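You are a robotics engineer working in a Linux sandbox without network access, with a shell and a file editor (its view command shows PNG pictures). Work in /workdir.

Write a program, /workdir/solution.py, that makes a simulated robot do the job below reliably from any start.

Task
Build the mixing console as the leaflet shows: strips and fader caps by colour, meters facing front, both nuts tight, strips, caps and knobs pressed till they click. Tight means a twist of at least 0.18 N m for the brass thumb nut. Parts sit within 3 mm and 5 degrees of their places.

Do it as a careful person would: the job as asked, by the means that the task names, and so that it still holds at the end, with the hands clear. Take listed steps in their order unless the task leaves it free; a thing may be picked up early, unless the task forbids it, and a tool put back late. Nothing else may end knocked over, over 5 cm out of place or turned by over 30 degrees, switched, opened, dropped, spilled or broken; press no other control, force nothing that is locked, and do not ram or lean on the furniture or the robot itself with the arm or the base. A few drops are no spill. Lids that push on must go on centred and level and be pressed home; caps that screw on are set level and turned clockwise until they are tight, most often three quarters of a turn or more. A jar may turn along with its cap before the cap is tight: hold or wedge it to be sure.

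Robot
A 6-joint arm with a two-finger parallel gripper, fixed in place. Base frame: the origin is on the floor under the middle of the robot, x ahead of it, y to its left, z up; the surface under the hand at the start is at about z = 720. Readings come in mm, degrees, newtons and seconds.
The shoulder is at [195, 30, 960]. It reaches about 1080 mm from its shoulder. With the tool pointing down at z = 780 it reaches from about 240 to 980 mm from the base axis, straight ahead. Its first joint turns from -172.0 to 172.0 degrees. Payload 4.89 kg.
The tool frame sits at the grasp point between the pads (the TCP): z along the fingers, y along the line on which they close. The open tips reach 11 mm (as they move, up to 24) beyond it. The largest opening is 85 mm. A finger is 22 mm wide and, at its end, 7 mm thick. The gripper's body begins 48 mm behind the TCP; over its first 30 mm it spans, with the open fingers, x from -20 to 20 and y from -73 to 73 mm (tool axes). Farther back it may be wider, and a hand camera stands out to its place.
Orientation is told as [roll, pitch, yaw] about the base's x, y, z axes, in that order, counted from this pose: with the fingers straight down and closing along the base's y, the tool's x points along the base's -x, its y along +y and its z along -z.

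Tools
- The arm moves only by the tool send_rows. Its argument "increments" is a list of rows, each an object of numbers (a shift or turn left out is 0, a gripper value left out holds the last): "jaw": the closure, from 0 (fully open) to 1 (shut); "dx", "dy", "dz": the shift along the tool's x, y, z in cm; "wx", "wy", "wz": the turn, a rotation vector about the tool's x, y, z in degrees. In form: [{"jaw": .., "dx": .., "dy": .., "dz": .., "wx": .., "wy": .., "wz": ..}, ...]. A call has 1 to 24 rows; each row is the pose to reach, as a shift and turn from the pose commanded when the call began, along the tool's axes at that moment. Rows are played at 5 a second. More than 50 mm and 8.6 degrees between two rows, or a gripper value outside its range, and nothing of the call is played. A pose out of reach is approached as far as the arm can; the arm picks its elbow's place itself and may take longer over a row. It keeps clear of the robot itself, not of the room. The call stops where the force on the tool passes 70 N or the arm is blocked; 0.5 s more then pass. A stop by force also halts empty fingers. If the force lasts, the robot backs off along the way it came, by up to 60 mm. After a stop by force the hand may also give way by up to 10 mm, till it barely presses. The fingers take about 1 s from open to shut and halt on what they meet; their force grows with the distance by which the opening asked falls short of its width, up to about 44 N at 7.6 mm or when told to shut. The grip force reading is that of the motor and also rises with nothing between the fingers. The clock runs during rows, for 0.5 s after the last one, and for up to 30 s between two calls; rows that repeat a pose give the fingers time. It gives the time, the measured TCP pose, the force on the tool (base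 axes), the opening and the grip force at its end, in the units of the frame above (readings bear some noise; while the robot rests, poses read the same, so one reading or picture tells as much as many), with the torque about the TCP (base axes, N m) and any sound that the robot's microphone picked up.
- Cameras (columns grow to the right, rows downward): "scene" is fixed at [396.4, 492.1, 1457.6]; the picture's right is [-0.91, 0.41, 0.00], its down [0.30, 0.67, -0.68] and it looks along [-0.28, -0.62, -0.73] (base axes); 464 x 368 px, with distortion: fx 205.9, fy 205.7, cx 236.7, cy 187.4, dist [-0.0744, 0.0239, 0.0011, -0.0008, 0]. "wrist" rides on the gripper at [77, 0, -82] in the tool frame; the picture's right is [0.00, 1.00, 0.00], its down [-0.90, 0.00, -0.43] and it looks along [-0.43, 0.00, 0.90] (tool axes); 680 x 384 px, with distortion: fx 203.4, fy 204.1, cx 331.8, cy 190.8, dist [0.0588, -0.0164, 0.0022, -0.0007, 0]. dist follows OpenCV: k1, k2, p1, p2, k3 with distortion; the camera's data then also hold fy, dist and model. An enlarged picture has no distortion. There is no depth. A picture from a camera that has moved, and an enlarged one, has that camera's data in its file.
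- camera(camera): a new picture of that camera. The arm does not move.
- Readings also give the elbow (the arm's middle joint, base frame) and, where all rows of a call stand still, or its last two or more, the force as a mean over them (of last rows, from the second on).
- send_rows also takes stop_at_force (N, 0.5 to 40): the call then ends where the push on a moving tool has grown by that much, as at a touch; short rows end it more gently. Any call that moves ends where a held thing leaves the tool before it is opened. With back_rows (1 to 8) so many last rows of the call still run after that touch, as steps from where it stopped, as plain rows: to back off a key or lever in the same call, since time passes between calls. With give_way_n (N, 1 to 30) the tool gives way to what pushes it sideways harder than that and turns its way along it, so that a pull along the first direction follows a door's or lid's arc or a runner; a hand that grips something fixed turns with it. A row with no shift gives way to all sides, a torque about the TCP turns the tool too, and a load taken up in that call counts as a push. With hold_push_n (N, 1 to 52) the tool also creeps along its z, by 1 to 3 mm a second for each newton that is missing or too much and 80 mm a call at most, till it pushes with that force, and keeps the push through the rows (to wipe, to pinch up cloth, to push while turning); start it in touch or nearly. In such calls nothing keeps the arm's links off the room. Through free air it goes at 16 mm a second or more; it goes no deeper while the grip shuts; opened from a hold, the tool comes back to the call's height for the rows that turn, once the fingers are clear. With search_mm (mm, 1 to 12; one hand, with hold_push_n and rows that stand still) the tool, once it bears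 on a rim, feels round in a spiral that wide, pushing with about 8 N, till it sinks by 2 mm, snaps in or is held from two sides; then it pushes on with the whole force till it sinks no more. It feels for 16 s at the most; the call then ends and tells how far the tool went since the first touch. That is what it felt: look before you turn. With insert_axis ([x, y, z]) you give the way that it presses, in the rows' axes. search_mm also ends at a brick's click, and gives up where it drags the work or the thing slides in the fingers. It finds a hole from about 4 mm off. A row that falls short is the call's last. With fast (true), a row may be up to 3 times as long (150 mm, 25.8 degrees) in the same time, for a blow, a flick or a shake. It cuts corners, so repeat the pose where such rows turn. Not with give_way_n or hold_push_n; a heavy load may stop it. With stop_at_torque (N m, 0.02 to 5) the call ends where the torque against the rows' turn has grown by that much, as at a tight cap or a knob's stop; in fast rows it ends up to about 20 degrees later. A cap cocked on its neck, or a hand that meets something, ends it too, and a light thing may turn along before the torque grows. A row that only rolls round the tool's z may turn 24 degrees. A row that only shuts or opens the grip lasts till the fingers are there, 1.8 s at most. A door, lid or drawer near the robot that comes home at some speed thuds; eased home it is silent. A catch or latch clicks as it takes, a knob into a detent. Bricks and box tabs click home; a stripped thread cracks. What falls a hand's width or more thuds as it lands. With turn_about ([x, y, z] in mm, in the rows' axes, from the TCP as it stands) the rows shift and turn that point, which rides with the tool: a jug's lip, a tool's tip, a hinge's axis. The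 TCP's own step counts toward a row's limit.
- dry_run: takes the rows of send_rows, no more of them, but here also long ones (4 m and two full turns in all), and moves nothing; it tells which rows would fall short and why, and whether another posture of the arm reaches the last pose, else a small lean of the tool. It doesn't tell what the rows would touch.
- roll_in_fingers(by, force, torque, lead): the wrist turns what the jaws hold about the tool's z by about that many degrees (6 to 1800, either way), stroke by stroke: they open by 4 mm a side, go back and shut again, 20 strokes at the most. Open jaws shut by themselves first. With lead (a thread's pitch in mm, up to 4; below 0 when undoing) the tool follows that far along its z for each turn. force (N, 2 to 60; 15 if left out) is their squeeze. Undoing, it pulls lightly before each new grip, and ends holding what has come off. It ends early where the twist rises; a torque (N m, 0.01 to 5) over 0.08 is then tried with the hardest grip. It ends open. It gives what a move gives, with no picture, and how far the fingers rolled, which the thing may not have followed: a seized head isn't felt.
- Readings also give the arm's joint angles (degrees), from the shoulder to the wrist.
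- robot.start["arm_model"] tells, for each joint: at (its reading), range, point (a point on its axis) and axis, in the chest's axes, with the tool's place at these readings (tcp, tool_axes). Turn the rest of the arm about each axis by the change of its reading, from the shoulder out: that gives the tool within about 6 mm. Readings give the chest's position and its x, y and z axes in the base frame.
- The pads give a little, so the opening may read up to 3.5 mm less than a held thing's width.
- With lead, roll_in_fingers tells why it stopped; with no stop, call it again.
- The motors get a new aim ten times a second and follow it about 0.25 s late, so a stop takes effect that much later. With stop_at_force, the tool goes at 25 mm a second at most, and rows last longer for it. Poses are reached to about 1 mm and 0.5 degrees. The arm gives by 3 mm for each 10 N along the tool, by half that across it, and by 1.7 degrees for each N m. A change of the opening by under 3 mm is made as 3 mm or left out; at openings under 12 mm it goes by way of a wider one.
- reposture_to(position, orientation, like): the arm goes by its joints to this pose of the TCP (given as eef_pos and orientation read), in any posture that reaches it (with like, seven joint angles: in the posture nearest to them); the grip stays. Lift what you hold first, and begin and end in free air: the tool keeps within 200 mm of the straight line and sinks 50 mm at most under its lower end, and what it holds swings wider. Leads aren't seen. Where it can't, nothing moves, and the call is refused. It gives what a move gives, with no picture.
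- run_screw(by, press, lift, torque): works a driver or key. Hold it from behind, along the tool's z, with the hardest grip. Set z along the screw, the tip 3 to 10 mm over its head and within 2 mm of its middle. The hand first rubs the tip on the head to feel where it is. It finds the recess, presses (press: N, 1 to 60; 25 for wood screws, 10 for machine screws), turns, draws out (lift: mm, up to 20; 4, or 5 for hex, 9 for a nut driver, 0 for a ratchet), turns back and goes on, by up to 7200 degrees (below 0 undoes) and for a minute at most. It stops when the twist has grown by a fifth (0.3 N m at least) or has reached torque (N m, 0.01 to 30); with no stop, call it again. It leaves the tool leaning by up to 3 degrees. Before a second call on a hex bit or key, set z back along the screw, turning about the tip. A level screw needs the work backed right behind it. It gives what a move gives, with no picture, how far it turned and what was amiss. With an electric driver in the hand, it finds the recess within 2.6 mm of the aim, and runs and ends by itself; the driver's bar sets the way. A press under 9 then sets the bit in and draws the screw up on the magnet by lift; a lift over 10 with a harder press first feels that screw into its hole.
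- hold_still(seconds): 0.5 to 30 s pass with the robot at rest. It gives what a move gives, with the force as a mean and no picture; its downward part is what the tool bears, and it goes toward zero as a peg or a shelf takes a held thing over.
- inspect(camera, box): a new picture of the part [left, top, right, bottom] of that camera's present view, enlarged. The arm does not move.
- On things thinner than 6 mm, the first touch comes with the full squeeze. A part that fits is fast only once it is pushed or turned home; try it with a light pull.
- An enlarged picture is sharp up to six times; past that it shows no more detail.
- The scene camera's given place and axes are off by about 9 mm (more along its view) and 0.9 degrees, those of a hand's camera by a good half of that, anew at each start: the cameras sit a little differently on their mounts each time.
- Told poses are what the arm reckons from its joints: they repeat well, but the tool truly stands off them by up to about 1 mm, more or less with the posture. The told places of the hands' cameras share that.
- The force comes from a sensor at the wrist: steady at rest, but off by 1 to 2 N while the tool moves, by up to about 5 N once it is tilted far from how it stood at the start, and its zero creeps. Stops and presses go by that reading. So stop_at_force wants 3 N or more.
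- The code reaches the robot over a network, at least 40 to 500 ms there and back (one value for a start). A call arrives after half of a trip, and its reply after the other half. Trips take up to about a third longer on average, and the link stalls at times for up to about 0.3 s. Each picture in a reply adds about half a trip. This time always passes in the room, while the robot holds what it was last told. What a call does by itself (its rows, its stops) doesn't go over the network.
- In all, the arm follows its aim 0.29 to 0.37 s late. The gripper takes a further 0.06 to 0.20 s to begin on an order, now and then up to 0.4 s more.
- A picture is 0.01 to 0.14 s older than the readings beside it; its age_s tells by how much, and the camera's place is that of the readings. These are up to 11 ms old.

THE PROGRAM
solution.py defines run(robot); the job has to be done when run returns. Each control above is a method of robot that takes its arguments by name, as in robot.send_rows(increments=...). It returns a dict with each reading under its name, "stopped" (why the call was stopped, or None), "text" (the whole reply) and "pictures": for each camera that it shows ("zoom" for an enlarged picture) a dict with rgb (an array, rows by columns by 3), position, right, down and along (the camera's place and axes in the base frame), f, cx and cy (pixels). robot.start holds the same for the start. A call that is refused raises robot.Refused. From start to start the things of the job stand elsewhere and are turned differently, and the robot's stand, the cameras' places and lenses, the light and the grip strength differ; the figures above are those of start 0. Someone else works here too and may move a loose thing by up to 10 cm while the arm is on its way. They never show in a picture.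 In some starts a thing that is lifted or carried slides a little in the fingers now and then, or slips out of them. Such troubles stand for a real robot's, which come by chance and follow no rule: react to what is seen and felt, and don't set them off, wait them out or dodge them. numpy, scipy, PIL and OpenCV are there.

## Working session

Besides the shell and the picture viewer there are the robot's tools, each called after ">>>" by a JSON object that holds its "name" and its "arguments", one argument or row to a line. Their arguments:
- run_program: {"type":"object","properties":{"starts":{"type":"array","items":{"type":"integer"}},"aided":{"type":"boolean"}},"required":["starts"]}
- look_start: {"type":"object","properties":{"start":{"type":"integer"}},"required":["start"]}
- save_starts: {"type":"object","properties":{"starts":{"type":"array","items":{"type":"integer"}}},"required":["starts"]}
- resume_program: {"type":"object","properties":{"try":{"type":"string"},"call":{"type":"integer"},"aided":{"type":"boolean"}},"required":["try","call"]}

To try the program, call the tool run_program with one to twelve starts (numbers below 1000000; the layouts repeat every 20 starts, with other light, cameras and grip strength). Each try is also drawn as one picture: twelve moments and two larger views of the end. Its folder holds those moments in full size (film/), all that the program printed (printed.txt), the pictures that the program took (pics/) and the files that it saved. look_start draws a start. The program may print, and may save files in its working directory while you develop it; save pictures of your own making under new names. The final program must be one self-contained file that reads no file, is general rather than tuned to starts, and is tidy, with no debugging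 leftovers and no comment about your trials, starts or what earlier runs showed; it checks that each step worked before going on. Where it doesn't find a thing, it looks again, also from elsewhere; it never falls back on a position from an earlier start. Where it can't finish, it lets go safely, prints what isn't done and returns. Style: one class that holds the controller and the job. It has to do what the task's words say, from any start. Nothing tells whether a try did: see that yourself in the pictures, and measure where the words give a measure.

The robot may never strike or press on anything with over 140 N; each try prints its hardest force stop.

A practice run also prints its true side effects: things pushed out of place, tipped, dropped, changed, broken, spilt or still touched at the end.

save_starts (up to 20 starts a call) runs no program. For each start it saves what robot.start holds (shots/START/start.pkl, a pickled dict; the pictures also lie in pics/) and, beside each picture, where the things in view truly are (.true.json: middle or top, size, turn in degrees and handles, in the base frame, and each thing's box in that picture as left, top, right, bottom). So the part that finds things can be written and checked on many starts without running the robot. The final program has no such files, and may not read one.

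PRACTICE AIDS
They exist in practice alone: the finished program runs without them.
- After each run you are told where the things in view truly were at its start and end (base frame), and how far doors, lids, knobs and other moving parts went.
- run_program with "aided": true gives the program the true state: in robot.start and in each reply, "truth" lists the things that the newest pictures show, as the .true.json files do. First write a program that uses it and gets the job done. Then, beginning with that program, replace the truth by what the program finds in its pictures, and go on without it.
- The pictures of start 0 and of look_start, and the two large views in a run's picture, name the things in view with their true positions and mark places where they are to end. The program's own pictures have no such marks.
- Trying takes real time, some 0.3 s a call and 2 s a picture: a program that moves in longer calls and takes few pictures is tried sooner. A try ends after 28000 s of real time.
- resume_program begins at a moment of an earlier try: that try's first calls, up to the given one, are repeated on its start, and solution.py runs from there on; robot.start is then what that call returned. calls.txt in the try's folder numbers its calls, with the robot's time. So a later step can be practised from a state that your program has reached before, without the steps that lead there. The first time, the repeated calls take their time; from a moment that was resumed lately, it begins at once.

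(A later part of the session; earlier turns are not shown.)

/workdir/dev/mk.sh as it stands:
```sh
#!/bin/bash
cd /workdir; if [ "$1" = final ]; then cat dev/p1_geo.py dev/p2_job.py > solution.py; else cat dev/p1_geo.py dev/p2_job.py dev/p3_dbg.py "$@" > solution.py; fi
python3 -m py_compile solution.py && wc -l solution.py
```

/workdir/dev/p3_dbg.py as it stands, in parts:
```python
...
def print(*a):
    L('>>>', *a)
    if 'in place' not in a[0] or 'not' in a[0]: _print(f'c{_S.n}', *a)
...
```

>>> {"name": "run_program", "arguments": {
  "starts": [127,128],
  "aided": true
}}

```text
start 127: the program ran to its end; ended at 1047 s after 411 calls; force stops 0; side effects: none; picture: runs/045_start127/film.png
truly, at the start (base frame, mm): meter bridge middle [597.0, -508.0, 769.0], turned -90.0 degrees; red channel strip middle [487.0, 65.0, 770.0], turned -90.0 degrees; yellow channel strip middle [499.0, -35.0, 770.0], turned -90.0 degrees; green channel strip middle [487.0, 165.0, 770.0], turned -90.0 degrees; blue channel strip middle [499.0, 15.0, 770.0], turned -90.0 degrees; white main strip middle [487.0, 115.0, 769.0], turned -90.0 degrees; brass thumb nut middle [532.0, -445.0, 755.0], turned -90.0 degrees; brass thumb nut middle [532.0, -515.0, 755.0], turned -90.0 degrees; red fader cap middle [415.0, -505.0, 754.0], turned -102.0 degrees; yellow fader cap middle [415.0, -405.0, 754.0], turned -96.0 degrees; green fader cap middle [415.0, -605.0, 754.0], turned -90.0 degrees; blue fader cap middle [415.0, -455.0, 754.0], turned -84.0 degrees; white fader cap middle [415.0, -555.0, 754.0], turned -78.0 degrees; gain knob middle [475.0, -410.0, 755.0], turned -90.0 degrees; gain knob middle [475.0, -460.0, 755.0], turned -40.0 degrees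; gain knob middle [475.0, -510.0, 755.0], turned 10.0 degrees
truly, at the end (base frame, mm): meter bridge middle [548.0, -219.0, 807.0], turned -90.0 degrees; red channel strip middle [474.0, -127.0, 784.0], turned -90.0 degrees; yellow channel strip middle [474.0, -173.0, 784.0], turned -90.0 degrees; green channel strip middle [474.0, -219.0, 784.0], turned -90.0 degrees; blue channel strip middle [474.0, -265.0, 784.0], turned -90.0 degrees; white main strip middle [474.0, -311.0, 783.0], turned -90.0 degrees; brass thumb nut middle [551.0, -111.0, 799.0], turned -117.0 degrees; brass thumb nut middle [551.0, -327.0, 799.0], turned -116.0 degrees; red fader cap middle [437.0, -127.0, 802.0], turned -90.0 degrees; yellow fader cap middle [437.0, -173.0, 802.0], turned -90.0 degrees; green fader cap middle [437.0, -219.0, 802.0], turned -90.0 degrees; blue fader cap middle [437.0, -265.0, 802.0], turned -90.0 degrees; white fader cap middle [437.0, -311.0, 802.0], turned -90.0 degrees; gain knob middle [507.0, -265.0, 803.0], turned -90.0 degrees; gain knob middle [507.0, -173.0, 803.0], turned -90.0 degrees; gain knob middle [507.0, -127.0, 803.0], turned -90.0 degrees
c46 yellow strip: it slipped out of the fingers
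c411 the console is built
clock 1047.3 calls 411 cpu 74 real 729

start 128: the program ran to its end; ended at 1007 s after 375 calls; force stops 0; side effects: none; picture: runs/045_start128/film.png
truly, at the start (base frame, mm): meter bridge middle [597.0, -558.0, 769.0], turned -90.0 degrees; red channel strip middle [487.0, 15.0, 770.0], turned -90.0 degrees; yellow channel strip middle [499.0, -85.0, 770.0], turned -90.0 degrees; green channel strip middle [487.0, 115.0, 770.0], turned -90.0 degrees; blue channel strip middle [499.0, -35.0, 770.0], turned -90.0 degrees; white main strip middle [487.0, 65.0, 769.0], turned -90.0 degrees; brass thumb nut middle [532.0, -495.0, 755.0], turned -90.0 degrees; brass thumb nut middle [532.0, -565.0, 755.0], turned -90.0 degrees; red fader cap middle [415.0, -555.0, 754.0], turned -102.0 degrees; yellow fader cap middle [415.0, -455.0, 754.0], turned -96.0 degrees; green fader cap middle [415.0, -655.0, 754.0], turned -90.0 degrees; blue fader cap middle [415.0, -505.0, 754.0], turned -84.0 degrees; white fader cap middle [415.0, -605.0, 754.0], turned -78.0 degrees; gain knob middle [475.0, -460.0, 755.0], turned -90.0 degrees; gain knob middle [475.0, -510.0, 755.0], turned -40.0 degrees; gain knob middle [475.0, -560.0, 755.0], turned 10.0 degrees
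truly, at the end (base frame, mm): meter bridge middle [548.0, -269.0, 807.0], turned -89.0 degrees; red channel strip middle [473.0, -178.0, 784.0], turned -89.0 degrees; yellow channel strip middle [474.0, -224.0, 784.0], turned -89.0 degrees; green channel strip middle [474.0, -270.0, 784.0], turned -89.0 degrees; blue channel strip middle [475.0, -316.0, 784.0], turned -89.0 degrees; white main strip middle [475.0, -362.0, 783.0], turned -90.0 degrees; brass thumb nut middle [552.0, -377.0, 799.0], turned -114.0 degrees; brass thumb nut middle [550.0, -161.0, 799.0], turned -122.0 degrees; red fader cap middle [436.0, -178.0, 802.0], turned -89.0 degrees; yellow fader cap middle [437.0, -224.0, 802.0], turned -90.0 degrees; green fader cap middle [437.0, -270.0, 802.0], turned -90.0 degrees; blue fader cap middle [438.0, -316.0, 802.0], turned -90.0 degrees; white fader cap middle [438.0, -362.0, 802.0], turned -89.0 degrees; gain knob middle [508.0, -316.0, 803.0], turned -89.0 degrees; gain knob middle [507.0, -269.0, 803.0], turned -89.0 degrees; gain knob middle [506.0, -178.0, 803.0], turned -90.0 degrees
c375 the console is built
clock 1006.6 calls 375 cpu 26 real 661
```

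```bash
cd /workdir; for s in 127 128; do echo $s $(grep -E "POINTER|TWIST" runs/045_start$s/log.txt | awk '{print ($(NF-1)=="TWIST"?"| T":"") $NF}'); done; grep -c "heard: snap" runs/045_start12*/log.txt;  grep -n "heard" runs/045_start*/log.txt | grep -v snap | cut -c1-200
```

```text
127 | T25 -24.9 -0.6 | T-3 2.5 0.1 | T4 -4.1 -0.1 | T-35 34.8 4.7 0.3
128 | T25 -25.6 -0.3 | T-3 3.2 0.5 | T4 -2.7 -0.3 | T-35 35.0 -0.4
runs/045_start127/log.txt:14
runs/045_start128/log.txt:14
```

```bash
cd /workdir; dev/mk.sh final; awk 'length>120' solution.py; cp solution.py dev/solution_run046.py
```

```text
1656 solution.py
```

>>> {"name": "run_program", "arguments": {
  "starts": [129,130,131,132,133,134]
}}

```text
start 129: the program ran to its end; ended at 971 s after 361 calls; force stops 0; side effects: none; picture: runs/046_start129/film.png
truly, at the start (base frame, mm): meter bridge middle [697.0, -458.0, 769.0], turned -90.0 degrees; red channel strip middle [587.0, 115.0, 770.0], turned -90.0 degrees; yellow channel strip middle [599.0, 15.0, 770.0], turned -90.0 degrees; green channel strip middle [587.0, 215.0, 770.0], turned -90.0 degrees; blue channel strip middle [599.0, 65.0, 770.0], turned -90.0 degrees; white main strip middle [587.0, 165.0, 769.0], turned -90.0 degrees; brass thumb nut middle [632.0, -395.0, 755.0], turned -90.0 degrees; brass thumb nut middle [632.0, -465.0, 755.0], turned -90.0 degrees; red fader cap middle [515.0, -455.0, 754.0], turned -102.0 degrees; yellow fader cap middle [515.0, -355.0, 754.0], turned -96.0 degrees; green fader cap middle [515.0, -555.0, 754.0], turned -90.0 degrees; blue fader cap middle [515.0, -405.0, 754.0], turned -84.0 degrees; white fader cap middle [515.0, -505.0, 754.0], turned -78.0 degrees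; gain knob middle [575.0, -360.0, 755.0], turned -90.0 degrees; gain knob middle [575.0, -410.0, 755.0], turned -40.0 degrees; gain knob middle [575.0, -460.0, 755.0], turned 10.0 degrees
truly, at the end (base frame, mm): meter bridge middle [648.0, -171.0, 807.0], turned -90.0 degrees; red channel strip middle [574.0, -79.0, 784.0], turned -90.0 degrees; yellow channel strip middle [574.0, -125.0, 784.0], turned -90.0 degrees; green channel strip middle [574.0, -171.0, 784.0], turned -90.0 degrees; blue channel strip middle [574.0, -217.0, 784.0], turned -90.0 degrees; white main strip middle [574.0, -263.0, 783.0], turned -90.0 degrees; brass thumb nut middle [651.0, -279.0, 799.0], turned -116.0 degrees; brass thumb nut middle [651.0, -63.0, 799.0], turned -117.0 degrees; red fader cap middle [537.0, -79.0, 802.0], turned -90.0 degrees; yellow fader cap middle [537.0, -125.0, 802.0], turned -90.0 degrees; green fader cap middle [537.0, -171.0, 802.0], turned -90.0 degrees; blue fader cap middle [537.0, -217.0, 802.0], turned -90.0 degrees; white fader cap middle [537.0, -263.0, 802.0], turned -90.0 degrees; gain knob middle [607.0, -217.0, 803.0], turned -91.0 degrees; gain knob middle [607.0, -171.0, 803.0], turned -91.0 degrees; gain knob middle [607.0, -79.0, 803.0], turned -90.0 degrees
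yellow strip: in place
blue strip: in place
red strip: in place
white strip: in place
green strip: in place
meter bridge: in place
right nut: in place
left nut: in place
yellow fader cap: in place
blue fader cap: in place
red fader cap: in place
white fader cap: in place
green fader cap: in place
knob of the blue strip: in place
knob of the green strip: in place
knob of the red strip: in place
knob of the yellow strip: in place
the console is built

start 130: the program ran to its end; ended at 894 s after 349 calls; force stops 0; side effects: none; picture: runs/046_start130/film.png
truly, at the start (base frame, mm): meter bridge middle [797.0, -458.0, 769.0], turned -90.0 degrees; red channel strip middle [687.0, 115.0, 770.0], turned -90.0 degrees; yellow channel strip middle [699.0, 15.0, 770.0], turned -90.0 degrees; green channel strip middle [687.0, 215.0, 770.0], turned -90.0 degrees; blue channel strip middle [699.0, 65.0, 770.0], turned -90.0 degrees; white main strip middle [687.0, 165.0, 769.0], turned -90.0 degrees; brass thumb nut middle [732.0, -395.0, 755.0], turned -90.0 degrees; brass thumb nut middle [732.0, -465.0, 755.0], turned -90.0 degrees; red fader cap middle [615.0, -455.0, 754.0], turned -102.0 degrees; yellow fader cap middle [615.0, -355.0, 754.0], turned -96.0 degrees; green fader cap middle [615.0, -555.0, 754.0], turned -90.0 degrees; blue fader cap middle [615.0, -405.0, 754.0], turned -84.0 degrees; white fader cap middle [615.0, -505.0, 754.0], turned -78.0 degrees; gain knob middle [675.0, -360.0, 755.0], turned -90.0 degrees; gain knob middle [675.0, -410.0, 755.0], turned -40.0 degrees; gain knob middle [675.0, -460.0, 755.0], turned 10.0 degrees
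truly, at the end (base frame, mm): meter bridge middle [748.0, -171.0, 807.0], turned -90.0 degrees; red channel strip middle [673.0, -78.0, 784.0], turned -90.0 degrees; yellow channel strip middle [674.0, -124.0, 784.0], turned -90.0 degrees; green channel strip middle [674.0, -170.0, 784.0], turned -90.0 degrees; blue channel strip middle [674.0, -216.0, 784.0], turned -90.0 degrees; white main strip middle [674.0, -262.0, 783.0], turned -90.0 degrees; brass thumb nut middle [750.0, -62.0, 799.0], turned -119.0 degrees; brass thumb nut middle [751.0, -278.0, 799.0], turned -120.0 degrees; red fader cap middle [636.0, -78.0, 802.0], turned -90.0 degrees; yellow fader cap middle [637.0, -124.0, 802.0], turned -90.0 degrees; green fader cap middle [637.0, -170.0, 802.0], turned -90.0 degrees; blue fader cap middle [637.0, -216.0, 802.0], turned -90.0 degrees; white fader cap middle [637.0, -262.0, 802.0], turned -90.0 degrees; gain knob middle [707.0, -216.0, 803.0], turned -89.0 degrees; gain knob middle [707.0, -124.0, 803.0], turned -90.0 degrees; gain knob middle [706.0, -78.0, 803.0], turned -90.0 degrees
yellow strip: in place
blue strip: in place
red strip: in place
white strip: in place
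green strip: in place
meter bridge: in place
left nut: in place
right nut: in place
yellow fader cap: in place
blue fader cap: in place
red fader cap: in place
white fader cap: in place
green fader cap: in place
knob of the blue strip: in place
knob of the yellow strip: in place
knob of the red strip: in place
knob of the green strip: in place
the console is built

start 131: the program ran to its end; ended at 947 s after 350 calls; force stops 0; side effects: none; picture: runs/046_start131/film.png
truly, at the start (base frame, mm): meter bridge middle [797.0, -508.0, 769.0], turned -90.0 degrees; red channel strip middle [687.0, 65.0, 770.0], turned -90.0 degrees; yellow channel strip middle [699.0, -35.0, 770.0], turned -90.0 degrees; green channel strip middle [687.0, 165.0, 770.0], turned -90.0 degrees; blue channel strip middle [699.0, 15.0, 770.0], turned -90.0 degrees; white main strip middle [687.0, 115.0, 769.0], turned -90.0 degrees; brass thumb nut middle [732.0, -445.0, 755.0], turned -90.0 degrees; brass thumb nut middle [732.0, -515.0, 755.0], turned -90.0 degrees; red fader cap middle [615.0, -505.0, 754.0], turned -102.0 degrees; yellow fader cap middle [615.0, -405.0, 754.0], turned -96.0 degrees; green fader cap middle [615.0, -605.0, 754.0], turned -90.0 degrees; blue fader cap middle [615.0, -455.0, 754.0], turned -84.0 degrees; white fader cap middle [615.0, -555.0, 754.0], turned -78.0 degrees; gain knob middle [675.0, -410.0, 755.0], turned -90.0 degrees; gain knob middle [675.0, -460.0, 755.0], turned -40.0 degrees; gain knob middle [675.0, -510.0, 755.0], turned 10.0 degrees
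truly, at the end (base frame, mm): meter bridge middle [748.0, -220.0, 807.0], turned -90.0 degrees; red channel strip middle [673.0, -128.0, 784.0], turned -90.0 degrees; yellow channel strip middle [673.0, -174.0, 784.0], turned -90.0 degrees; green channel strip middle [674.0, -220.0, 784.0], turned -90.0 degrees; blue channel strip middle [674.0, -266.0, 784.0], turned -90.0 degrees; white main strip middle [674.0, -312.0, 783.0], turned -89.0 degrees; brass thumb nut middle [750.0, -112.0, 799.0], turned -121.0 degrees; brass thumb nut middle [751.0, -328.0, 799.0], turned -124.0 degrees; red fader cap middle [636.0, -128.0, 802.0], turned -90.0 degrees; yellow fader cap middle [636.0, -174.0, 802.0], turned -90.0 degrees; green fader cap middle [637.0, -220.0, 802.0], turned -90.0 degrees; blue fader cap middle [637.0, -266.0, 802.0], turned -90.0 degrees; white fader cap middle [637.0, -312.0, 802.0], turned -89.0 degrees; gain knob middle [707.0, -266.0, 803.0], turned -89.0 degrees; gain knob middle [706.0, -128.0, 803.0], turned -90.0 degrees; gain knob middle [706.0, -174.0, 803.0], turned -90.0 degrees
yellow strip: in place
blue strip: in place
red strip: in place
white strip: in place
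green strip: in place
meter bridge: in place
left nut: in place
right nut: in place
yellow fader cap: in place
blue fader cap: in place
red fader cap: in place
white fader cap: in place
green fader cap: in place
knob of the blue strip: in place
knob of the red strip: in place
knob of the yellow strip: in place
knob of the green strip: in place
the console is built

start 132: the program ran to its end; ended at 1435 s after 531 calls; force stops 0; side effects: none; picture: runs/046_start132/film.png
truly, at the start (base frame, mm): meter bridge middle [797.0, -408.0, 769.0], turned -90.0 degrees; red channel strip middle [687.0, 165.0, 770.0], turned -90.0 degrees; yellow channel strip middle [699.0, 65.0, 770.0], turned -90.0 degrees; green channel strip middle [687.0, 265.0, 770.0], turned -90.0 degrees; blue channel strip middle [699.0, 115.0, 770.0], turned -90.0 degrees; white main strip middle [687.0, 215.0, 769.0], turned -90.0 degrees; brass thumb nut middle [732.0, -345.0, 755.0], turned -90.0 degrees; brass thumb nut middle [732.0, -415.0, 755.0], turned -90.0 degrees; red fader cap middle [615.0, -405.0, 754.0], turned -102.0 degrees; yellow fader cap middle [615.0, -305.0, 754.0], turned -96.0 degrees; green fader cap middle [615.0, -505.0, 754.0], turned -90.0 degrees; blue fader cap middle [615.0, -355.0, 754.0], turned -84.0 degrees; white fader cap middle [615.0, -455.0, 754.0], turned -78.0 degrees; gain knob middle [675.0, -310.0, 755.0], turned -90.0 degrees; gain knob middle [675.0, -360.0, 755.0], turned -40.0 degrees; gain knob middle [675.0, -410.0, 755.0], turned 10.0 degrees
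truly, at the end (base frame, mm): meter bridge middle [748.0, -120.0, 807.0], turned -90.0 degrees; red channel strip middle [673.0, -28.0, 784.0], turned -90.0 degrees; yellow channel strip middle [673.0, -74.0, 784.0], turned -90.0 degrees; green channel strip middle [673.0, -120.0, 784.0], turned -90.0 degrees; blue channel strip middle [673.0, -166.0, 784.0], turned -90.0 degrees; white main strip middle [673.0, -212.0, 783.0], turned -90.0 degrees; brass thumb nut middle [750.0, -12.0, 799.0], turned -119.0 degrees; brass thumb nut middle [750.0, -228.0, 799.0], turned -119.0 degrees; red fader cap middle [636.0, -28.0, 802.0], turned -90.0 degrees; yellow fader cap middle [636.0, -74.0, 802.0], turned -90.0 degrees; green fader cap middle [636.0, -120.0, 802.0], turned -90.0 degrees; blue fader cap middle [636.0, -166.0, 802.0], turned -90.0 degrees; white fader cap middle [636.0, -212.0, 802.0], turned -90.0 degrees; gain knob middle [706.0, -166.0, 803.0], turned -89.0 degrees; gain knob middle [706.0, -74.0, 803.0], turned -90.0 degrees; gain knob middle [706.0, -28.0, 803.0], turned -90.0 degrees
yellow strip: in place
blue strip: it slipped out of the fingers
blue strip: in place
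red strip: it slipped out of the fingers
red strip: it slipped out of the fingers
red strip: in place
white strip: in place
green strip: in place
meter bridge: in place
left nut: in place
right nut: in place
yellow fader cap: in place
blue fader cap: in place
red fader cap: in place
white fader cap: in place
green fader cap: in place
knob of the blue strip: in place
knob of the yellow strip: in place
knob of the red strip: in place
knob of the green strip: in place
the console is built

start 133: the program ran to its end; ended at 955 s after 355 calls; force stops 0; side effects: none; picture: runs/046_start133/film.png
truly, at the start (base frame, mm): meter bridge middle [597.0, -558.0, 769.0], turned -90.0 degrees; red channel strip middle [487.0, 15.0, 770.0], turned -90.0 degrees; yellow channel strip middle [499.0, -85.0, 770.0], turned -90.0 degrees; green channel strip middle [487.0, 115.0, 770.0], turned -90.0 degrees; blue channel strip middle [499.0, -35.0, 770.0], turned -90.0 degrees; white main strip middle [487.0, 65.0, 769.0], turned -90.0 degrees; brass thumb nut middle [532.0, -495.0, 755.0], turned -90.0 degrees; brass thumb nut middle [532.0, -565.0, 755.0], turned -90.0 degrees; red fader cap middle [415.0, -555.0, 754.0], turned -102.0 degrees; yellow fader cap middle [415.0, -455.0, 754.0], turned -96.0 degrees; green fader cap middle [415.0, -655.0, 754.0], turned -90.0 degrees; blue fader cap middle [415.0, -505.0, 754.0], turned -84.0 degrees; white fader cap middle [415.0, -605.0, 754.0], turned -78.0 degrees; gain knob middle [475.0, -460.0, 755.0], turned -90.0 degrees; gain knob middle [475.0, -510.0, 755.0], turned -40.0 degrees; gain knob middle [475.0, -560.0, 755.0], turned 10.0 degrees
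truly, at the end (base frame, mm): meter bridge middle [548.0, -269.0, 807.0], turned -90.0 degrees; red channel strip middle [474.0, -178.0, 784.0], turned -90.0 degrees; yellow channel strip middle [474.0, -224.0, 784.0], turned -90.0 degrees; green channel strip middle [474.0, -270.0, 784.0], turned -90.0 degrees; blue channel strip middle [475.0, -316.0, 784.0], turned -90.0 degrees; white main strip middle [475.0, -362.0, 783.0], turned -90.0 degrees; brass thumb nut middle [552.0, -377.0, 799.0], turned -114.0 degrees; brass thumb nut middle [551.0, -161.0, 799.0], turned -118.0 degrees; red fader cap middle [437.0, -178.0, 802.0], turned -90.0 degrees; yellow fader cap middle [437.0, -224.0, 802.0], turned -90.0 degrees; green fader cap middle [437.0, -270.0, 802.0], turned -89.0 degrees; blue fader cap middle [438.0, -316.0, 802.0], turned -90.0 degrees; white fader cap middle [438.0, -362.0, 802.0], turned -90.0 degrees; gain knob middle [508.0, -315.0, 803.0], turned -89.0 degrees; gain knob middle [507.0, -223.0, 803.0], turned -90.0 degrees; gain knob middle [507.0, -177.0, 803.0], turned -89.0 degrees
yellow strip: in place
blue strip: in place
red strip: in place
white strip: in place
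green strip: in place
meter bridge: in place
right nut: in place
left nut: in place
yellow fader cap: in place
blue fader cap: in place
red fader cap: in place
white fader cap: in place
green fader cap: in place
knob of the blue strip: in place
knob of the yellow strip: in place
knob of the red strip: in place
knob of the green strip: in place
the console is built

start 134: the program ran to its end; ended at 910 s after 353 calls; force stops 0; side effects: none; picture: runs/046_start134/film.png
truly, at the start (base frame, mm): meter bridge middle [797.0, -458.0, 769.0], turned -90.0 degrees; red channel strip middle [687.0, 115.0, 770.0], turned -90.0 degrees; yellow channel strip middle [699.0, 15.0, 770.0], turned -90.0 degrees; green channel strip middle [687.0, 215.0, 770.0], turned -90.0 degrees; blue channel strip middle [699.0, 65.0, 770.0], turned -90.0 degrees; white main strip middle [687.0, 165.0, 769.0], turned -90.0 degrees; brass thumb nut middle [732.0, -395.0, 755.0], turned -90.0 degrees; brass thumb nut middle [732.0, -465.0, 755.0], turned -90.0 degrees; red fader cap middle [615.0, -455.0, 754.0], turned -102.0 degrees; yellow fader cap middle [615.0, -355.0, 754.0], turned -96.0 degrees; green fader cap middle [615.0, -555.0, 754.0], turned -90.0 degrees; blue fader cap middle [615.0, -405.0, 754.0], turned -84.0 degrees; white fader cap middle [615.0, -505.0, 754.0], turned -78.0 degrees; gain knob middle [675.0, -360.0, 755.0], turned -90.0 degrees; gain knob middle [675.0, -410.0, 755.0], turned -40.0 degrees; gain knob middle [675.0, -460.0, 755.0], turned 10.0 degrees
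truly, at the end (base frame, mm): meter bridge middle [748.0, -169.0, 807.0], turned -90.0 degrees; red channel strip middle [673.0, -78.0, 784.0], turned -90.0 degrees; yellow channel strip middle [673.0, -124.0, 784.0], turned -90.0 degrees; green channel strip middle [673.0, -170.0, 784.0], turned -90.0 degrees; blue channel strip middle [673.0, -216.0, 784.0], turned -90.0 degrees; white main strip middle [674.0, -262.0, 783.0], turned -90.0 degrees; brass thumb nut middle [751.0, -278.0, 799.0], turned -117.0 degrees; brass thumb nut middle [750.0, -62.0, 799.0], turned -118.0 degrees; red fader cap middle [636.0, -78.0, 802.0], turned -90.0 degrees; yellow fader cap middle [636.0, -124.0, 802.0], turned -90.0 degrees; green fader cap middle [636.0, -170.0, 802.0], turned -90.0 degrees; blue fader cap middle [636.0, -216.0, 802.0], turned -90.0 degrees; white fader cap middle [637.0, -262.0, 802.0], turned -90.0 degrees; gain knob middle [706.0, -216.0, 803.0], turned -90.0 degrees; gain knob middle [706.0, -124.0, 803.0], turned -90.0 degrees; gain knob middle [706.0, -78.0, 803.0], turned -91.0 degrees
yellow strip: in place
blue strip: in place
red strip: in place
white strip: in place
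green strip: in place
meter bridge: in place
right nut: in place
left nut: in place
yellow fader cap: in place
blue fader cap: in place
red fader cap: in place
white fader cap: in place
green fader cap: in place
knob of the blue strip: in place
knob of the yellow strip: in place
knob of the red strip: in place
knob of the green strip: in place
the console is built
```

```bash
cd /workdir; cat > dev/last.py <<'E'
# montage of the last zoom picture of runs, cropped to the console's back half
import sys,cv2,glob,numpy as np
ims=[]
for d in sorted(sum((glob.glob(f'/workdir/runs/{a}*') for a in sys.argv[1:]),[])):
    im=cv2.imread(sorted(glob.glob(d+'/pics/*_zoom.png'))[-1])
    im=cv2.resize(im[:, 90:590],None,fx=1.0,fy=1.0); cv2.putText(im,d[-8:],(5,18),0,.6,(0,0,255),2); ims.append(im)
while len(ims)%3: ims.append(0*ims[0])
cv2.imwrite('/tmp/a.png',np.vstack([np.hstack(ims[i:i+3]) for i in range(0,len(ims),3)]))
E
python3 dev/last.py 046
```

```text
(no output)
```

View /tmp/a.png

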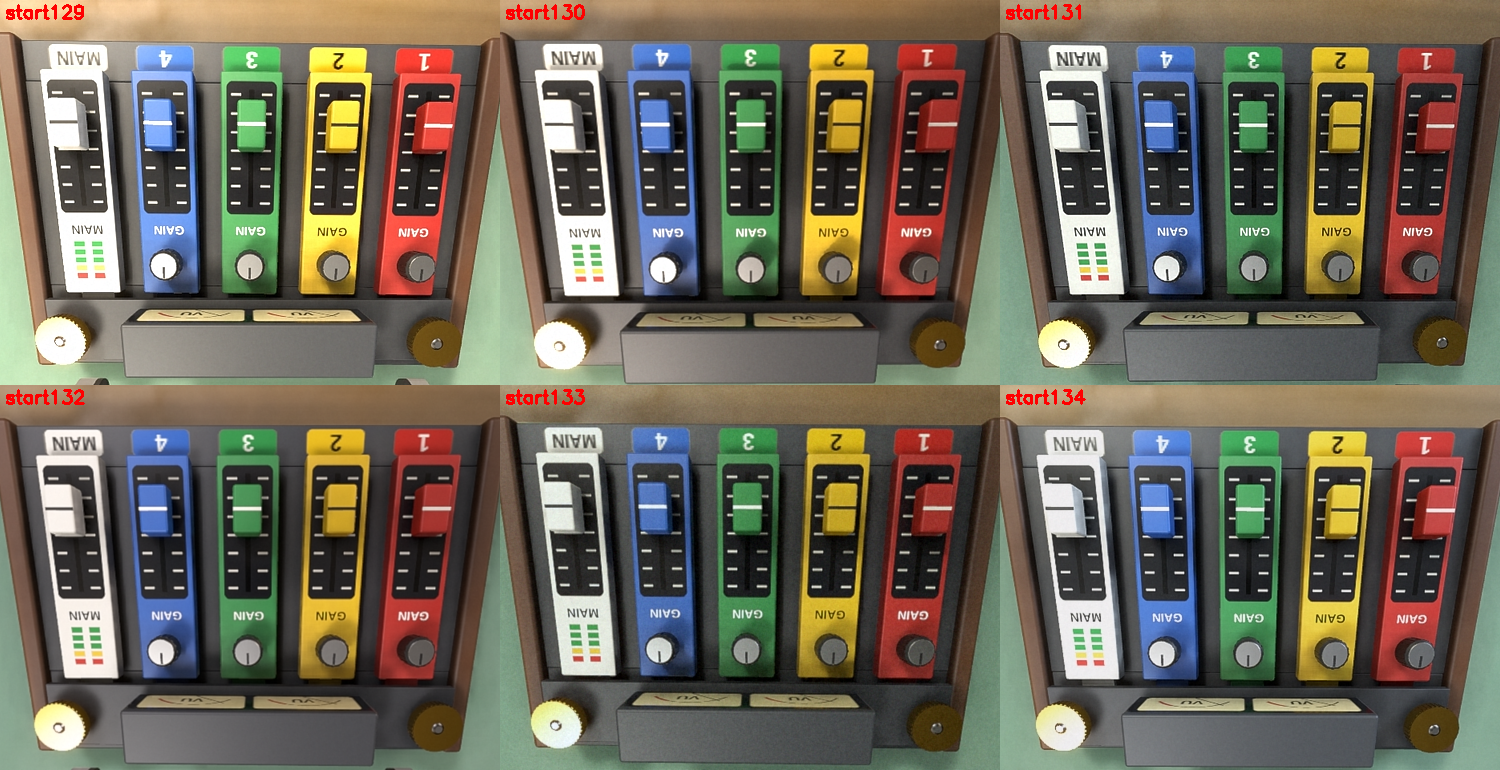

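>>> {"name": "run_program", "arguments": {
  "starts": [135,136,137,138,139,140]
}}

```text
start 135: the program ran to its end; ended at 1756 s after 665 calls; force stops 0; side effects: none; picture: runs/047_start135/film.png
truly, at the start (base frame, mm): meter bridge middle [697.0, -558.0, 769.0], turned -90.0 degrees; red channel strip middle [587.0, 15.0, 770.0], turned -90.0 degrees; yellow channel strip middle [599.0, -85.0, 770.0], turned -90.0 degrees; green channel strip middle [587.0, 115.0, 770.0], turned -90.0 degrees; blue channel strip middle [599.0, -35.0, 770.0], turned -90.0 degrees; white main strip middle [587.0, 65.0, 769.0], turned -90.0 degrees; brass thumb nut middle [632.0, -495.0, 755.0], turned -90.0 degrees; brass thumb nut middle [632.0, -565.0, 755.0], turned -90.0 degrees; red fader cap middle [515.0, -555.0, 754.0], turned -102.0 degrees; yellow fader cap middle [515.0, -455.0, 754.0], turned -96.0 degrees; green fader cap middle [515.0, -655.0, 754.0], turned -90.0 degrees; blue fader cap middle [515.0, -505.0, 754.0], turned -84.0 degrees; white fader cap middle [515.0, -605.0, 754.0], turned -78.0 degrees; gain knob middle [575.0, -460.0, 755.0], turned -90.0 degrees; gain knob middle [575.0, -510.0, 755.0], turned -40.0 degrees; gain knob middle [575.0, -560.0, 755.0], turned 10.0 degrees
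truly, at the end (base frame, mm): meter bridge middle [648.0, -269.0, 807.0], turned -90.0 degrees; red channel strip middle [574.0, -178.0, 784.0], turned -90.0 degrees; yellow channel strip middle [574.0, -224.0, 784.0], turned -90.0 degrees; green channel strip middle [574.0, -270.0, 784.0], turned -90.0 degrees; blue channel strip middle [574.0, -316.0, 784.0], turned -90.0 degrees; white main strip middle [574.0, -362.0, 783.0], turned -90.0 degrees; brass thumb nut middle [651.0, -162.0, 799.0], turned -117.0 degrees; brass thumb nut middle [651.0, -378.0, 799.0], turned -113.0 degrees; red fader cap middle [537.0, -178.0, 802.0], turned -90.0 degrees; yellow fader cap middle [537.0, -224.0, 802.0], turned -90.0 degrees; green fader cap middle [537.0, -270.0, 802.0], turned -90.0 degrees; blue fader cap middle [537.0, -316.0, 802.0], turned -90.0 degrees; white fader cap middle [537.0, -362.0, 802.0], turned -90.0 degrees; gain knob middle [607.0, -316.0, 803.0], turned -89.0 degrees; gain knob middle [607.0, -224.0, 803.0], turned -90.0 degrees; gain knob middle [607.0, -178.0, 803.0], turned -89.0 degrees
yellow strip: in place
blue strip: in place
red strip: in place
white strip: it slipped out of the fingers
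white strip: in place
green strip: it slipped out of the fingers
green strip: in place
meter bridge: the console frame is not to be seen
meter bridge: it slipped out of the fingers
meter bridge: in place
left nut: in place
right nut: in place
yellow fader cap: in place
blue fader cap: in place
red fader cap: in place
white fader cap: in place
green fader cap: in place
knob of the blue strip: in place
knob of the yellow strip: in place
knob of the red strip: in place
knob of the green strip: in place
the console is built

start 136: the program ran to its end; ended at 946 s after 354 calls; force stops 0; side effects: none; picture: runs/047_start136/film.png
truly, at the start (base frame, mm): meter bridge middle [747.0, -508.0, 769.0], turned -90.0 degrees; red channel strip middle [637.0, 65.0, 770.0], turned -90.0 degrees; yellow channel strip middle [649.0, -35.0, 770.0], turned -90.0 degrees; green channel strip middle [637.0, 165.0, 770.0], turned -90.0 degrees; blue channel strip middle [649.0, 15.0, 770.0], turned -90.0 degrees; white main strip middle [637.0, 115.0, 769.0], turned -90.0 degrees; brass thumb nut middle [682.0, -445.0, 755.0], turned -90.0 degrees; brass thumb nut middle [682.0, -515.0, 755.0], turned -90.0 degrees; red fader cap middle [565.0, -505.0, 754.0], turned -102.0 degrees; yellow fader cap middle [565.0, -405.0, 754.0], turned -96.0 degrees; green fader cap middle [565.0, -605.0, 754.0], turned -90.0 degrees; blue fader cap middle [565.0, -455.0, 754.0], turned -84.0 degrees; white fader cap middle [565.0, -555.0, 754.0], turned -78.0 degrees; gain knob middle [625.0, -410.0, 755.0], turned -90.0 degrees; gain knob middle [625.0, -460.0, 755.0], turned -40.0 degrees; gain knob middle [625.0, -510.0, 755.0], turned 10.0 degrees
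truly, at the end (base frame, mm): meter bridge middle [698.0, -221.0, 807.0], turned -90.0 degrees; red channel strip middle [623.0, -128.0, 784.0], turned -90.0 degrees; yellow channel strip middle [623.0, -174.0, 784.0], turned -90.0 degrees; green channel strip middle [623.0, -220.0, 784.0], turned -90.0 degrees; blue channel strip middle [623.0, -266.0, 784.0], turned -90.0 degrees; white main strip middle [623.0, -312.0, 783.0], turned -90.0 degrees; brass thumb nut middle [700.0, -328.0, 799.0], turned -119.0 degrees; brass thumb nut middle [700.0, -112.0, 799.0], turned -121.0 degrees; red fader cap middle [586.0, -128.0, 802.0], turned -90.0 degrees; yellow fader cap middle [586.0, -175.0, 802.0], turned -89.0 degrees; green fader cap middle [586.0, -220.0, 802.0], turned -90.0 degrees; blue fader cap middle [586.0, -266.0, 802.0], turned -90.0 degrees; white fader cap middle [586.0, -312.0, 802.0], turned -90.0 degrees; gain knob middle [656.0, -266.0, 803.0], turned -90.0 degrees; gain knob middle [656.0, -220.0, 803.0], turned -89.0 degrees; gain knob middle [656.0, -129.0, 803.0], turned -90.0 degrees
yellow strip: in place
blue strip: in place
red strip: in place
white strip: in place
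green strip: in place
meter bridge: in place
right nut: in place
left nut: in place
yellow fader cap: in place
blue fader cap: in place
red fader cap: in place
white fader cap: in place
green fader cap: in place
knob of the blue strip: in place
knob of the green strip: in place
knob of the red strip: in place
knob of the yellow strip: in place
the console is built

start 137: the program ran to its end; ended at 987 s after 355 calls; force stops 0; side effects: none; picture: runs/047_start137/film.png
truly, at the start (base frame, mm): meter bridge middle [747.0, -458.0, 769.0], turned -90.0 degrees; red channel strip middle [637.0, 115.0, 770.0], turned -90.0 degrees; yellow channel strip middle [649.0, 15.0, 770.0], turned -90.0 degrees; green channel strip middle [637.0, 215.0, 770.0], turned -90.0 degrees; blue channel strip middle [649.0, 65.0, 770.0], turned -90.0 degrees; white main strip middle [637.0, 165.0, 769.0], turned -90.0 degrees; brass thumb nut middle [682.0, -395.0, 755.0], turned -90.0 degrees; brass thumb nut middle [682.0, -465.0, 755.0], turned -90.0 degrees; red fader cap middle [565.0, -455.0, 754.0], turned -102.0 degrees; yellow fader cap middle [565.0, -355.0, 754.0], turned -96.0 degrees; green fader cap middle [565.0, -555.0, 754.0], turned -90.0 degrees; blue fader cap middle [565.0, -405.0, 754.0], turned -84.0 degrees; white fader cap middle [565.0, -505.0, 754.0], turned -78.0 degrees; gain knob middle [625.0, -360.0, 755.0], turned -90.0 degrees; gain knob middle [625.0, -410.0, 755.0], turned -40.0 degrees; gain knob middle [625.0, -460.0, 755.0], turned 10.0 degrees
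truly, at the end (base frame, mm): meter bridge middle [699.0, -171.0, 807.0], turned -90.0 degrees; red channel strip middle [623.0, -78.0, 784.0], turned -90.0 degrees; yellow channel strip middle [624.0, -124.0, 784.0], turned -90.0 degrees; green channel strip middle [624.0, -170.0, 784.0], turned -90.0 degrees; blue channel strip middle [624.0, -216.0, 784.0], turned -90.0 degrees; white main strip middle [624.0, -262.0, 783.0], turned -90.0 degrees; brass thumb nut middle [700.0, -62.0, 799.0], turned -110.0 degrees; brass thumb nut middle [701.0, -278.0, 799.0], turned -120.0 degrees; red fader cap middle [586.0, -78.0, 802.0], turned -90.0 degrees; yellow fader cap middle [587.0, -124.0, 802.0], turned -90.0 degrees; green fader cap middle [587.0, -170.0, 802.0], turned -90.0 degrees; blue fader cap middle [587.0, -216.0, 802.0], turned -90.0 degrees; white fader cap middle [587.0, -262.0, 802.0], turned -90.0 degrees; gain knob middle [657.0, -216.0, 803.0], turned -89.0 degrees; gain knob middle [656.0, -78.0, 803.0], turned -89.0 degrees; gain knob middle [657.0, -170.0, 803.0], turned -92.0 degrees
yellow strip: in place
blue strip: in place
red strip: in place
white strip: in place
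green strip: in place
meter bridge: in place
left nut: in place
right nut: in place
yellow fader cap: in place
blue fader cap: in place
red fader cap: in place
white fader cap: in place
green fader cap: in place
knob of the blue strip: in place
knob of the red strip: in place
knob of the green strip: in place
knob of the yellow strip: in place
the console is built

start 138: the program ran to its end; ended at 908 s after 349 calls; force stops 0; side effects: none; picture: runs/047_start138/film.png
truly, at the start (base frame, mm): meter bridge middle [797.0, -508.0, 769.0], turned -90.0 degrees; red channel strip middle [687.0, 65.0, 770.0], turned -90.0 degrees; yellow channel strip middle [699.0, -35.0, 770.0], turned -90.0 degrees; green channel strip middle [687.0, 165.0, 770.0], turned -90.0 degrees; blue channel strip middle [699.0, 15.0, 770.0], turned -90.0 degrees; white main strip middle [687.0, 115.0, 769.0], turned -90.0 degrees; brass thumb nut middle [732.0, -445.0, 755.0], turned -90.0 degrees; brass thumb nut middle [732.0, -515.0, 755.0], turned -90.0 degrees; red fader cap middle [615.0, -505.0, 754.0], turned -102.0 degrees; yellow fader cap middle [615.0, -405.0, 754.0], turned -96.0 degrees; green fader cap middle [615.0, -605.0, 754.0], turned -90.0 degrees; blue fader cap middle [615.0, -455.0, 754.0], turned -84.0 degrees; white fader cap middle [615.0, -555.0, 754.0], turned -78.0 degrees; gain knob middle [675.0, -410.0, 755.0], turned -90.0 degrees; gain knob middle [675.0, -460.0, 755.0], turned -40.0 degrees; gain knob middle [675.0, -510.0, 755.0], turned 10.0 degrees
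truly, at the end (base frame, mm): meter bridge middle [748.0, -219.0, 807.0], turned -90.0 degrees; red channel strip middle [673.0, -128.0, 784.0], turned -90.0 degrees; yellow channel strip middle [673.0, -174.0, 784.0], turned -90.0 degrees; green channel strip middle [673.0, -220.0, 784.0], turned -90.0 degrees; blue channel strip middle [673.0, -266.0, 784.0], turned -90.0 degrees; white main strip middle [674.0, -312.0, 783.0], turned -90.0 degrees; brass thumb nut middle [750.0, -111.0, 799.0], turned -122.0 degrees; brass thumb nut middle [751.0, -327.0, 799.0], turned -124.0 degrees; red fader cap middle [636.0, -128.0, 802.0], turned -90.0 degrees; yellow fader cap middle [636.0, -174.0, 802.0], turned -90.0 degrees; green fader cap middle [636.0, -220.0, 802.0], turned -90.0 degrees; blue fader cap middle [637.0, -266.0, 802.0], turned -90.0 degrees; white fader cap middle [637.0, -312.0, 802.0], turned -90.0 degrees; gain knob middle [706.0, -219.0, 803.0], turned -90.0 degrees; gain knob middle [706.0, -173.0, 803.0], turned -90.0 degrees; gain knob middle [706.0, -127.0, 803.0], turned -90.0 degrees
yellow strip: in place
blue strip: in place
red strip: in place
white strip: in place
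green strip: in place
meter bridge: in place
left nut: in place
right nut: in place
yellow fader cap: in place
blue fader cap: in place
red fader cap: in place
white fader cap: in place
green fader cap: in place
knob of the green strip: in place
knob of the yellow strip: in place
knob of the red strip: in place
knob of the blue strip: in place
the console is built

start 139: the program ran to its end; ended at 1189 s after 399 calls; force stops 0; side effects: none; picture: runs/047_start139/film.png
truly, at the start (base frame, mm): meter bridge middle [747.0, -558.0, 769.0], turned -90.0 degrees; red channel strip middle [637.0, 15.0, 770.0], turned -90.0 degrees; yellow channel strip middle [649.0, -85.0, 770.0], turned -90.0 degrees; green channel strip middle [637.0, 115.0, 770.0], turned -90.0 degrees; blue channel strip middle [649.0, -35.0, 770.0], turned -90.0 degrees; white main strip middle [637.0, 65.0, 769.0], turned -90.0 degrees; brass thumb nut middle [682.0, -495.0, 755.0], turned -90.0 degrees; brass thumb nut middle [682.0, -565.0, 755.0], turned -90.0 degrees; red fader cap middle [565.0, -555.0, 754.0], turned -102.0 degrees; yellow fader cap middle [565.0, -455.0, 754.0], turned -96.0 degrees; green fader cap middle [565.0, -655.0, 754.0], turned -90.0 degrees; blue fader cap middle [565.0, -505.0, 754.0], turned -84.0 degrees; white fader cap middle [565.0, -605.0, 754.0], turned -78.0 degrees; gain knob middle [625.0, -460.0, 755.0], turned -90.0 degrees; gain knob middle [625.0, -510.0, 755.0], turned -40.0 degrees; gain knob middle [625.0, -560.0, 755.0], turned 10.0 degrees
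truly, at the end (base frame, mm): meter bridge middle [700.0, -269.0, 807.0], turned -90.0 degrees; red channel strip middle [625.0, -177.0, 784.0], turned -90.0 degrees; yellow channel strip middle [626.0, -223.0, 784.0], turned -90.0 degrees; green channel strip middle [626.0, -269.0, 784.0], turned -90.0 degrees; blue channel strip middle [626.0, -315.0, 784.0], turned -90.0 degrees; white main strip middle [626.0, -361.0, 783.0], turned -90.0 degrees; brass thumb nut middle [702.0, -161.0, 799.0], turned -116.0 degrees; brass thumb nut middle [703.0, -377.0, 799.0], turned -117.0 degrees; red fader cap middle [588.0, -177.0, 802.0], turned -90.0 degrees; yellow fader cap middle [589.0, -223.0, 802.0], turned -90.0 degrees; green fader cap middle [589.0, -269.0, 802.0], turned -90.0 degrees; blue fader cap middle [589.0, -315.0, 802.0], turned -90.0 degrees; white fader cap middle [589.0, -361.0, 802.0], turned -90.0 degrees; gain knob middle [659.0, -269.0, 803.0], turned -90.0 degrees; gain knob middle [659.0, -223.0, 803.0], turned -89.0 degrees; gain knob middle [658.0, -177.0, 803.0], turned -89.0 degrees
yellow strip: in place
blue strip: in place
red strip: in place
white strip: in place
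green strip: in place
meter bridge: in place
left nut: in place
right nut: in place
meter bridge: in place
yellow fader cap: in place
blue fader cap: in place
red fader cap: in place
white fader cap: in place
green fader cap: in place
knob of the green strip: in place
knob of the yellow strip: in place
knob of the red strip: in place
knob of the blue strip: in place
the console is built

start 140: the program ran to its end; ended at 1000 s after 398 calls; force stops 0; side effects: none; picture: runs/047_start140/film.png
truly, at the start (base frame, mm): meter bridge middle [747.0, -458.0, 769.0], turned -90.0 degrees; red channel strip middle [637.0, 115.0, 770.0], turned -90.0 degrees; yellow channel strip middle [649.0, 15.0, 770.0], turned -90.0 degrees; green channel strip middle [637.0, 215.0, 770.0], turned -90.0 degrees; blue channel strip middle [649.0, 65.0, 770.0], turned -90.0 degrees; white main strip middle [637.0, 165.0, 769.0], turned -90.0 degrees; brass thumb nut middle [682.0, -395.0, 755.0], turned -90.0 degrees; brass thumb nut middle [682.0, -465.0, 755.0], turned -90.0 degrees; red fader cap middle [565.0, -455.0, 754.0], turned -102.0 degrees; yellow fader cap middle [565.0, -355.0, 754.0], turned -96.0 degrees; green fader cap middle [565.0, -555.0, 754.0], turned -90.0 degrees; blue fader cap middle [565.0, -405.0, 754.0], turned -84.0 degrees; white fader cap middle [565.0, -505.0, 754.0], turned -78.0 degrees; gain knob middle [625.0, -360.0, 755.0], turned -90.0 degrees; gain knob middle [625.0, -410.0, 755.0], turned -40.0 degrees; gain knob middle [625.0, -460.0, 755.0], turned 10.0 degrees
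truly, at the end (base frame, mm): meter bridge middle [699.0, -171.0, 807.0], turned -90.0 degrees; red channel strip middle [623.0, -78.0, 784.0], turned -90.0 degrees; yellow channel strip middle [624.0, -124.0, 784.0], turned -90.0 degrees; green channel strip middle [624.0, -170.0, 784.0], turned -90.0 degrees; blue channel strip middle [624.0, -216.0, 784.0], turned -90.0 degrees; white main strip middle [624.0, -262.0, 783.0], turned -90.0 degrees; brass thumb nut middle [700.0, -62.0, 799.0], turned -118.0 degrees; brass thumb nut middle [702.0, -278.0, 799.0], turned -116.0 degrees; red fader cap middle [586.0, -78.0, 802.0], turned -89.0 degrees; yellow fader cap middle [587.0, -124.0, 802.0], turned -90.0 degrees; green fader cap middle [587.0, -171.0, 802.0], turned -90.0 degrees; blue fader cap middle [587.0, -216.0, 802.0], turned -90.0 degrees; white fader cap middle [587.0, -262.0, 802.0], turned -90.0 degrees; gain knob middle [657.0, -216.0, 803.0], turned -90.0 degrees; gain knob middle [656.0, -78.0, 803.0], turned -89.0 degrees; gain knob middle [657.0, -170.0, 803.0], turned -88.0 degrees
yellow strip: in place
blue strip: in place
red strip: in place
white strip: in place
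green strip: it slipped out of the fingers
green strip: in place
meter bridge: in place
left nut: in place
right nut: in place
yellow fader cap: in place
blue fader cap: in place
red fader cap: in place
white fader cap: in place
green fader cap: in place
knob of the blue strip: in place
knob of the red strip: in place
knob of the green strip: in place
knob of the yellow strip: in place
the console is built
```

```bash
cd /workdir; grep -n "roll_in" runs/047_start139/calls.txt | tail -1; n=$(grep -n "roll_in" runs/047_start139/calls.txt | tail -1 | cut -d: -f1); sed -n "$n,$((n+60))p" runs/047_start139/calls.txt | awk '{printf "%s:%s ", $1, substr($4,1,4)}'; echo; ls runs/047_start139/pics | awk -F_ '{print $1}' | uniq | tr '\n' ' '; cat runs/047_start139/pics/$(ls runs/047_start139/pics | grep json | tail -1) | head -c 600
```

```text
199:199 749.3 s roll_in_fingers
199:roll 200:send 201:insp 202:send 203:send 204:insp 205:send 206:insp 207:send 208:insp 209:send 210:insp 211:send 212:insp 213:send 214:insp 215:send 216:insp 217:send 218:insp 219:send 220:insp 221:send 222:insp 223:send 224:insp 225:send 226:insp 227:send 228:insp 229:send 230:insp 231:send 232:insp 233:send 234:insp 235:send 236:send 237:send 238:send 239:send 240:send 241:send 242:insp 243:send 244:insp 245:send 246:send 247:insp 248:send 249:send 250:send 251:send 252:insp 253:send 254:send 255:send 256:send 257:send 258:send 259:insp 
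000 002 005 007 010 012 015 018 020 023 025 026 028 029 030 031 032 033 034 035 036 038 041 042 043 044 045 046 050 056 066 071 078 087 092 098 106 111 120 128 133 140 148 151 154 156 158 159 163 169 170 179 182 184 185 187 188 191 198 217 222 227 245 248 250 252 255 257 259 261 263 265 267 270 272 274 276 278 280 289 291 294 299 307 311 316 323 327 332 340 344 349 356 360 366 373 376 379 384 390 392 397 402 408 410 414 419 426 428 433 439 445 447 450 {"position": [627.3, -268.9, 1014.0], "right": [-0.0037, 1.0, 0.0025], "down": [0.9651, 0.0029, 0.2619], "along": [0.2619, 0.0033, -0.9651], "f": 370.7, "cx": 333.9, "cy": 317.4, "age_s": 0.028}
```

```bash
cd /workdir; cat > dev/zoomat.py <<'E'
# python3 dev/zoomat.py RUNDIR call...  -> montage of the zoom pictures of those inspect calls
import sys,glob,cv2,numpy as np
d='/workdir/runs/'+sys.argv[1]
calls=[int(l.split()[0]) for l in open(d+'/calls.txt') if 'inspect' in l]; files=sorted(glob.glob(d+'/pics/*_zoom.png'))
assert len(calls)==len(files),(len(calls),len(files))
M=dict(zip(calls,files)); ims=[]
for c in sys.argv[2:]:
    im=cv2.imread(M[int(c)]); cv2.putText(im,c,(5,18),0,.6,(0,0,255),2); ims.append(im); print(c,M[int(c)][-12:])
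k=2 if len(ims)<5 else 3
while len(ims)%k: ims.append(0*ims[0])
im=np.vstack([np.hstack(ims[i:i+k]) for i in range(0,len(ims),k)])
cv2.imwrite('/tmp/a.png',cv2.resize(im,None,fx=1 if k==2 else .75,fy=1 if k==2 else .75,interpolation=cv2.INTER_AREA))
E
python3 dev/zoomat.py 047_start139 204 206 208 242
```

```text
204 248_zoom.png
206 250_zoom.png
208 252_zoom.png
242 289_zoom.png
```

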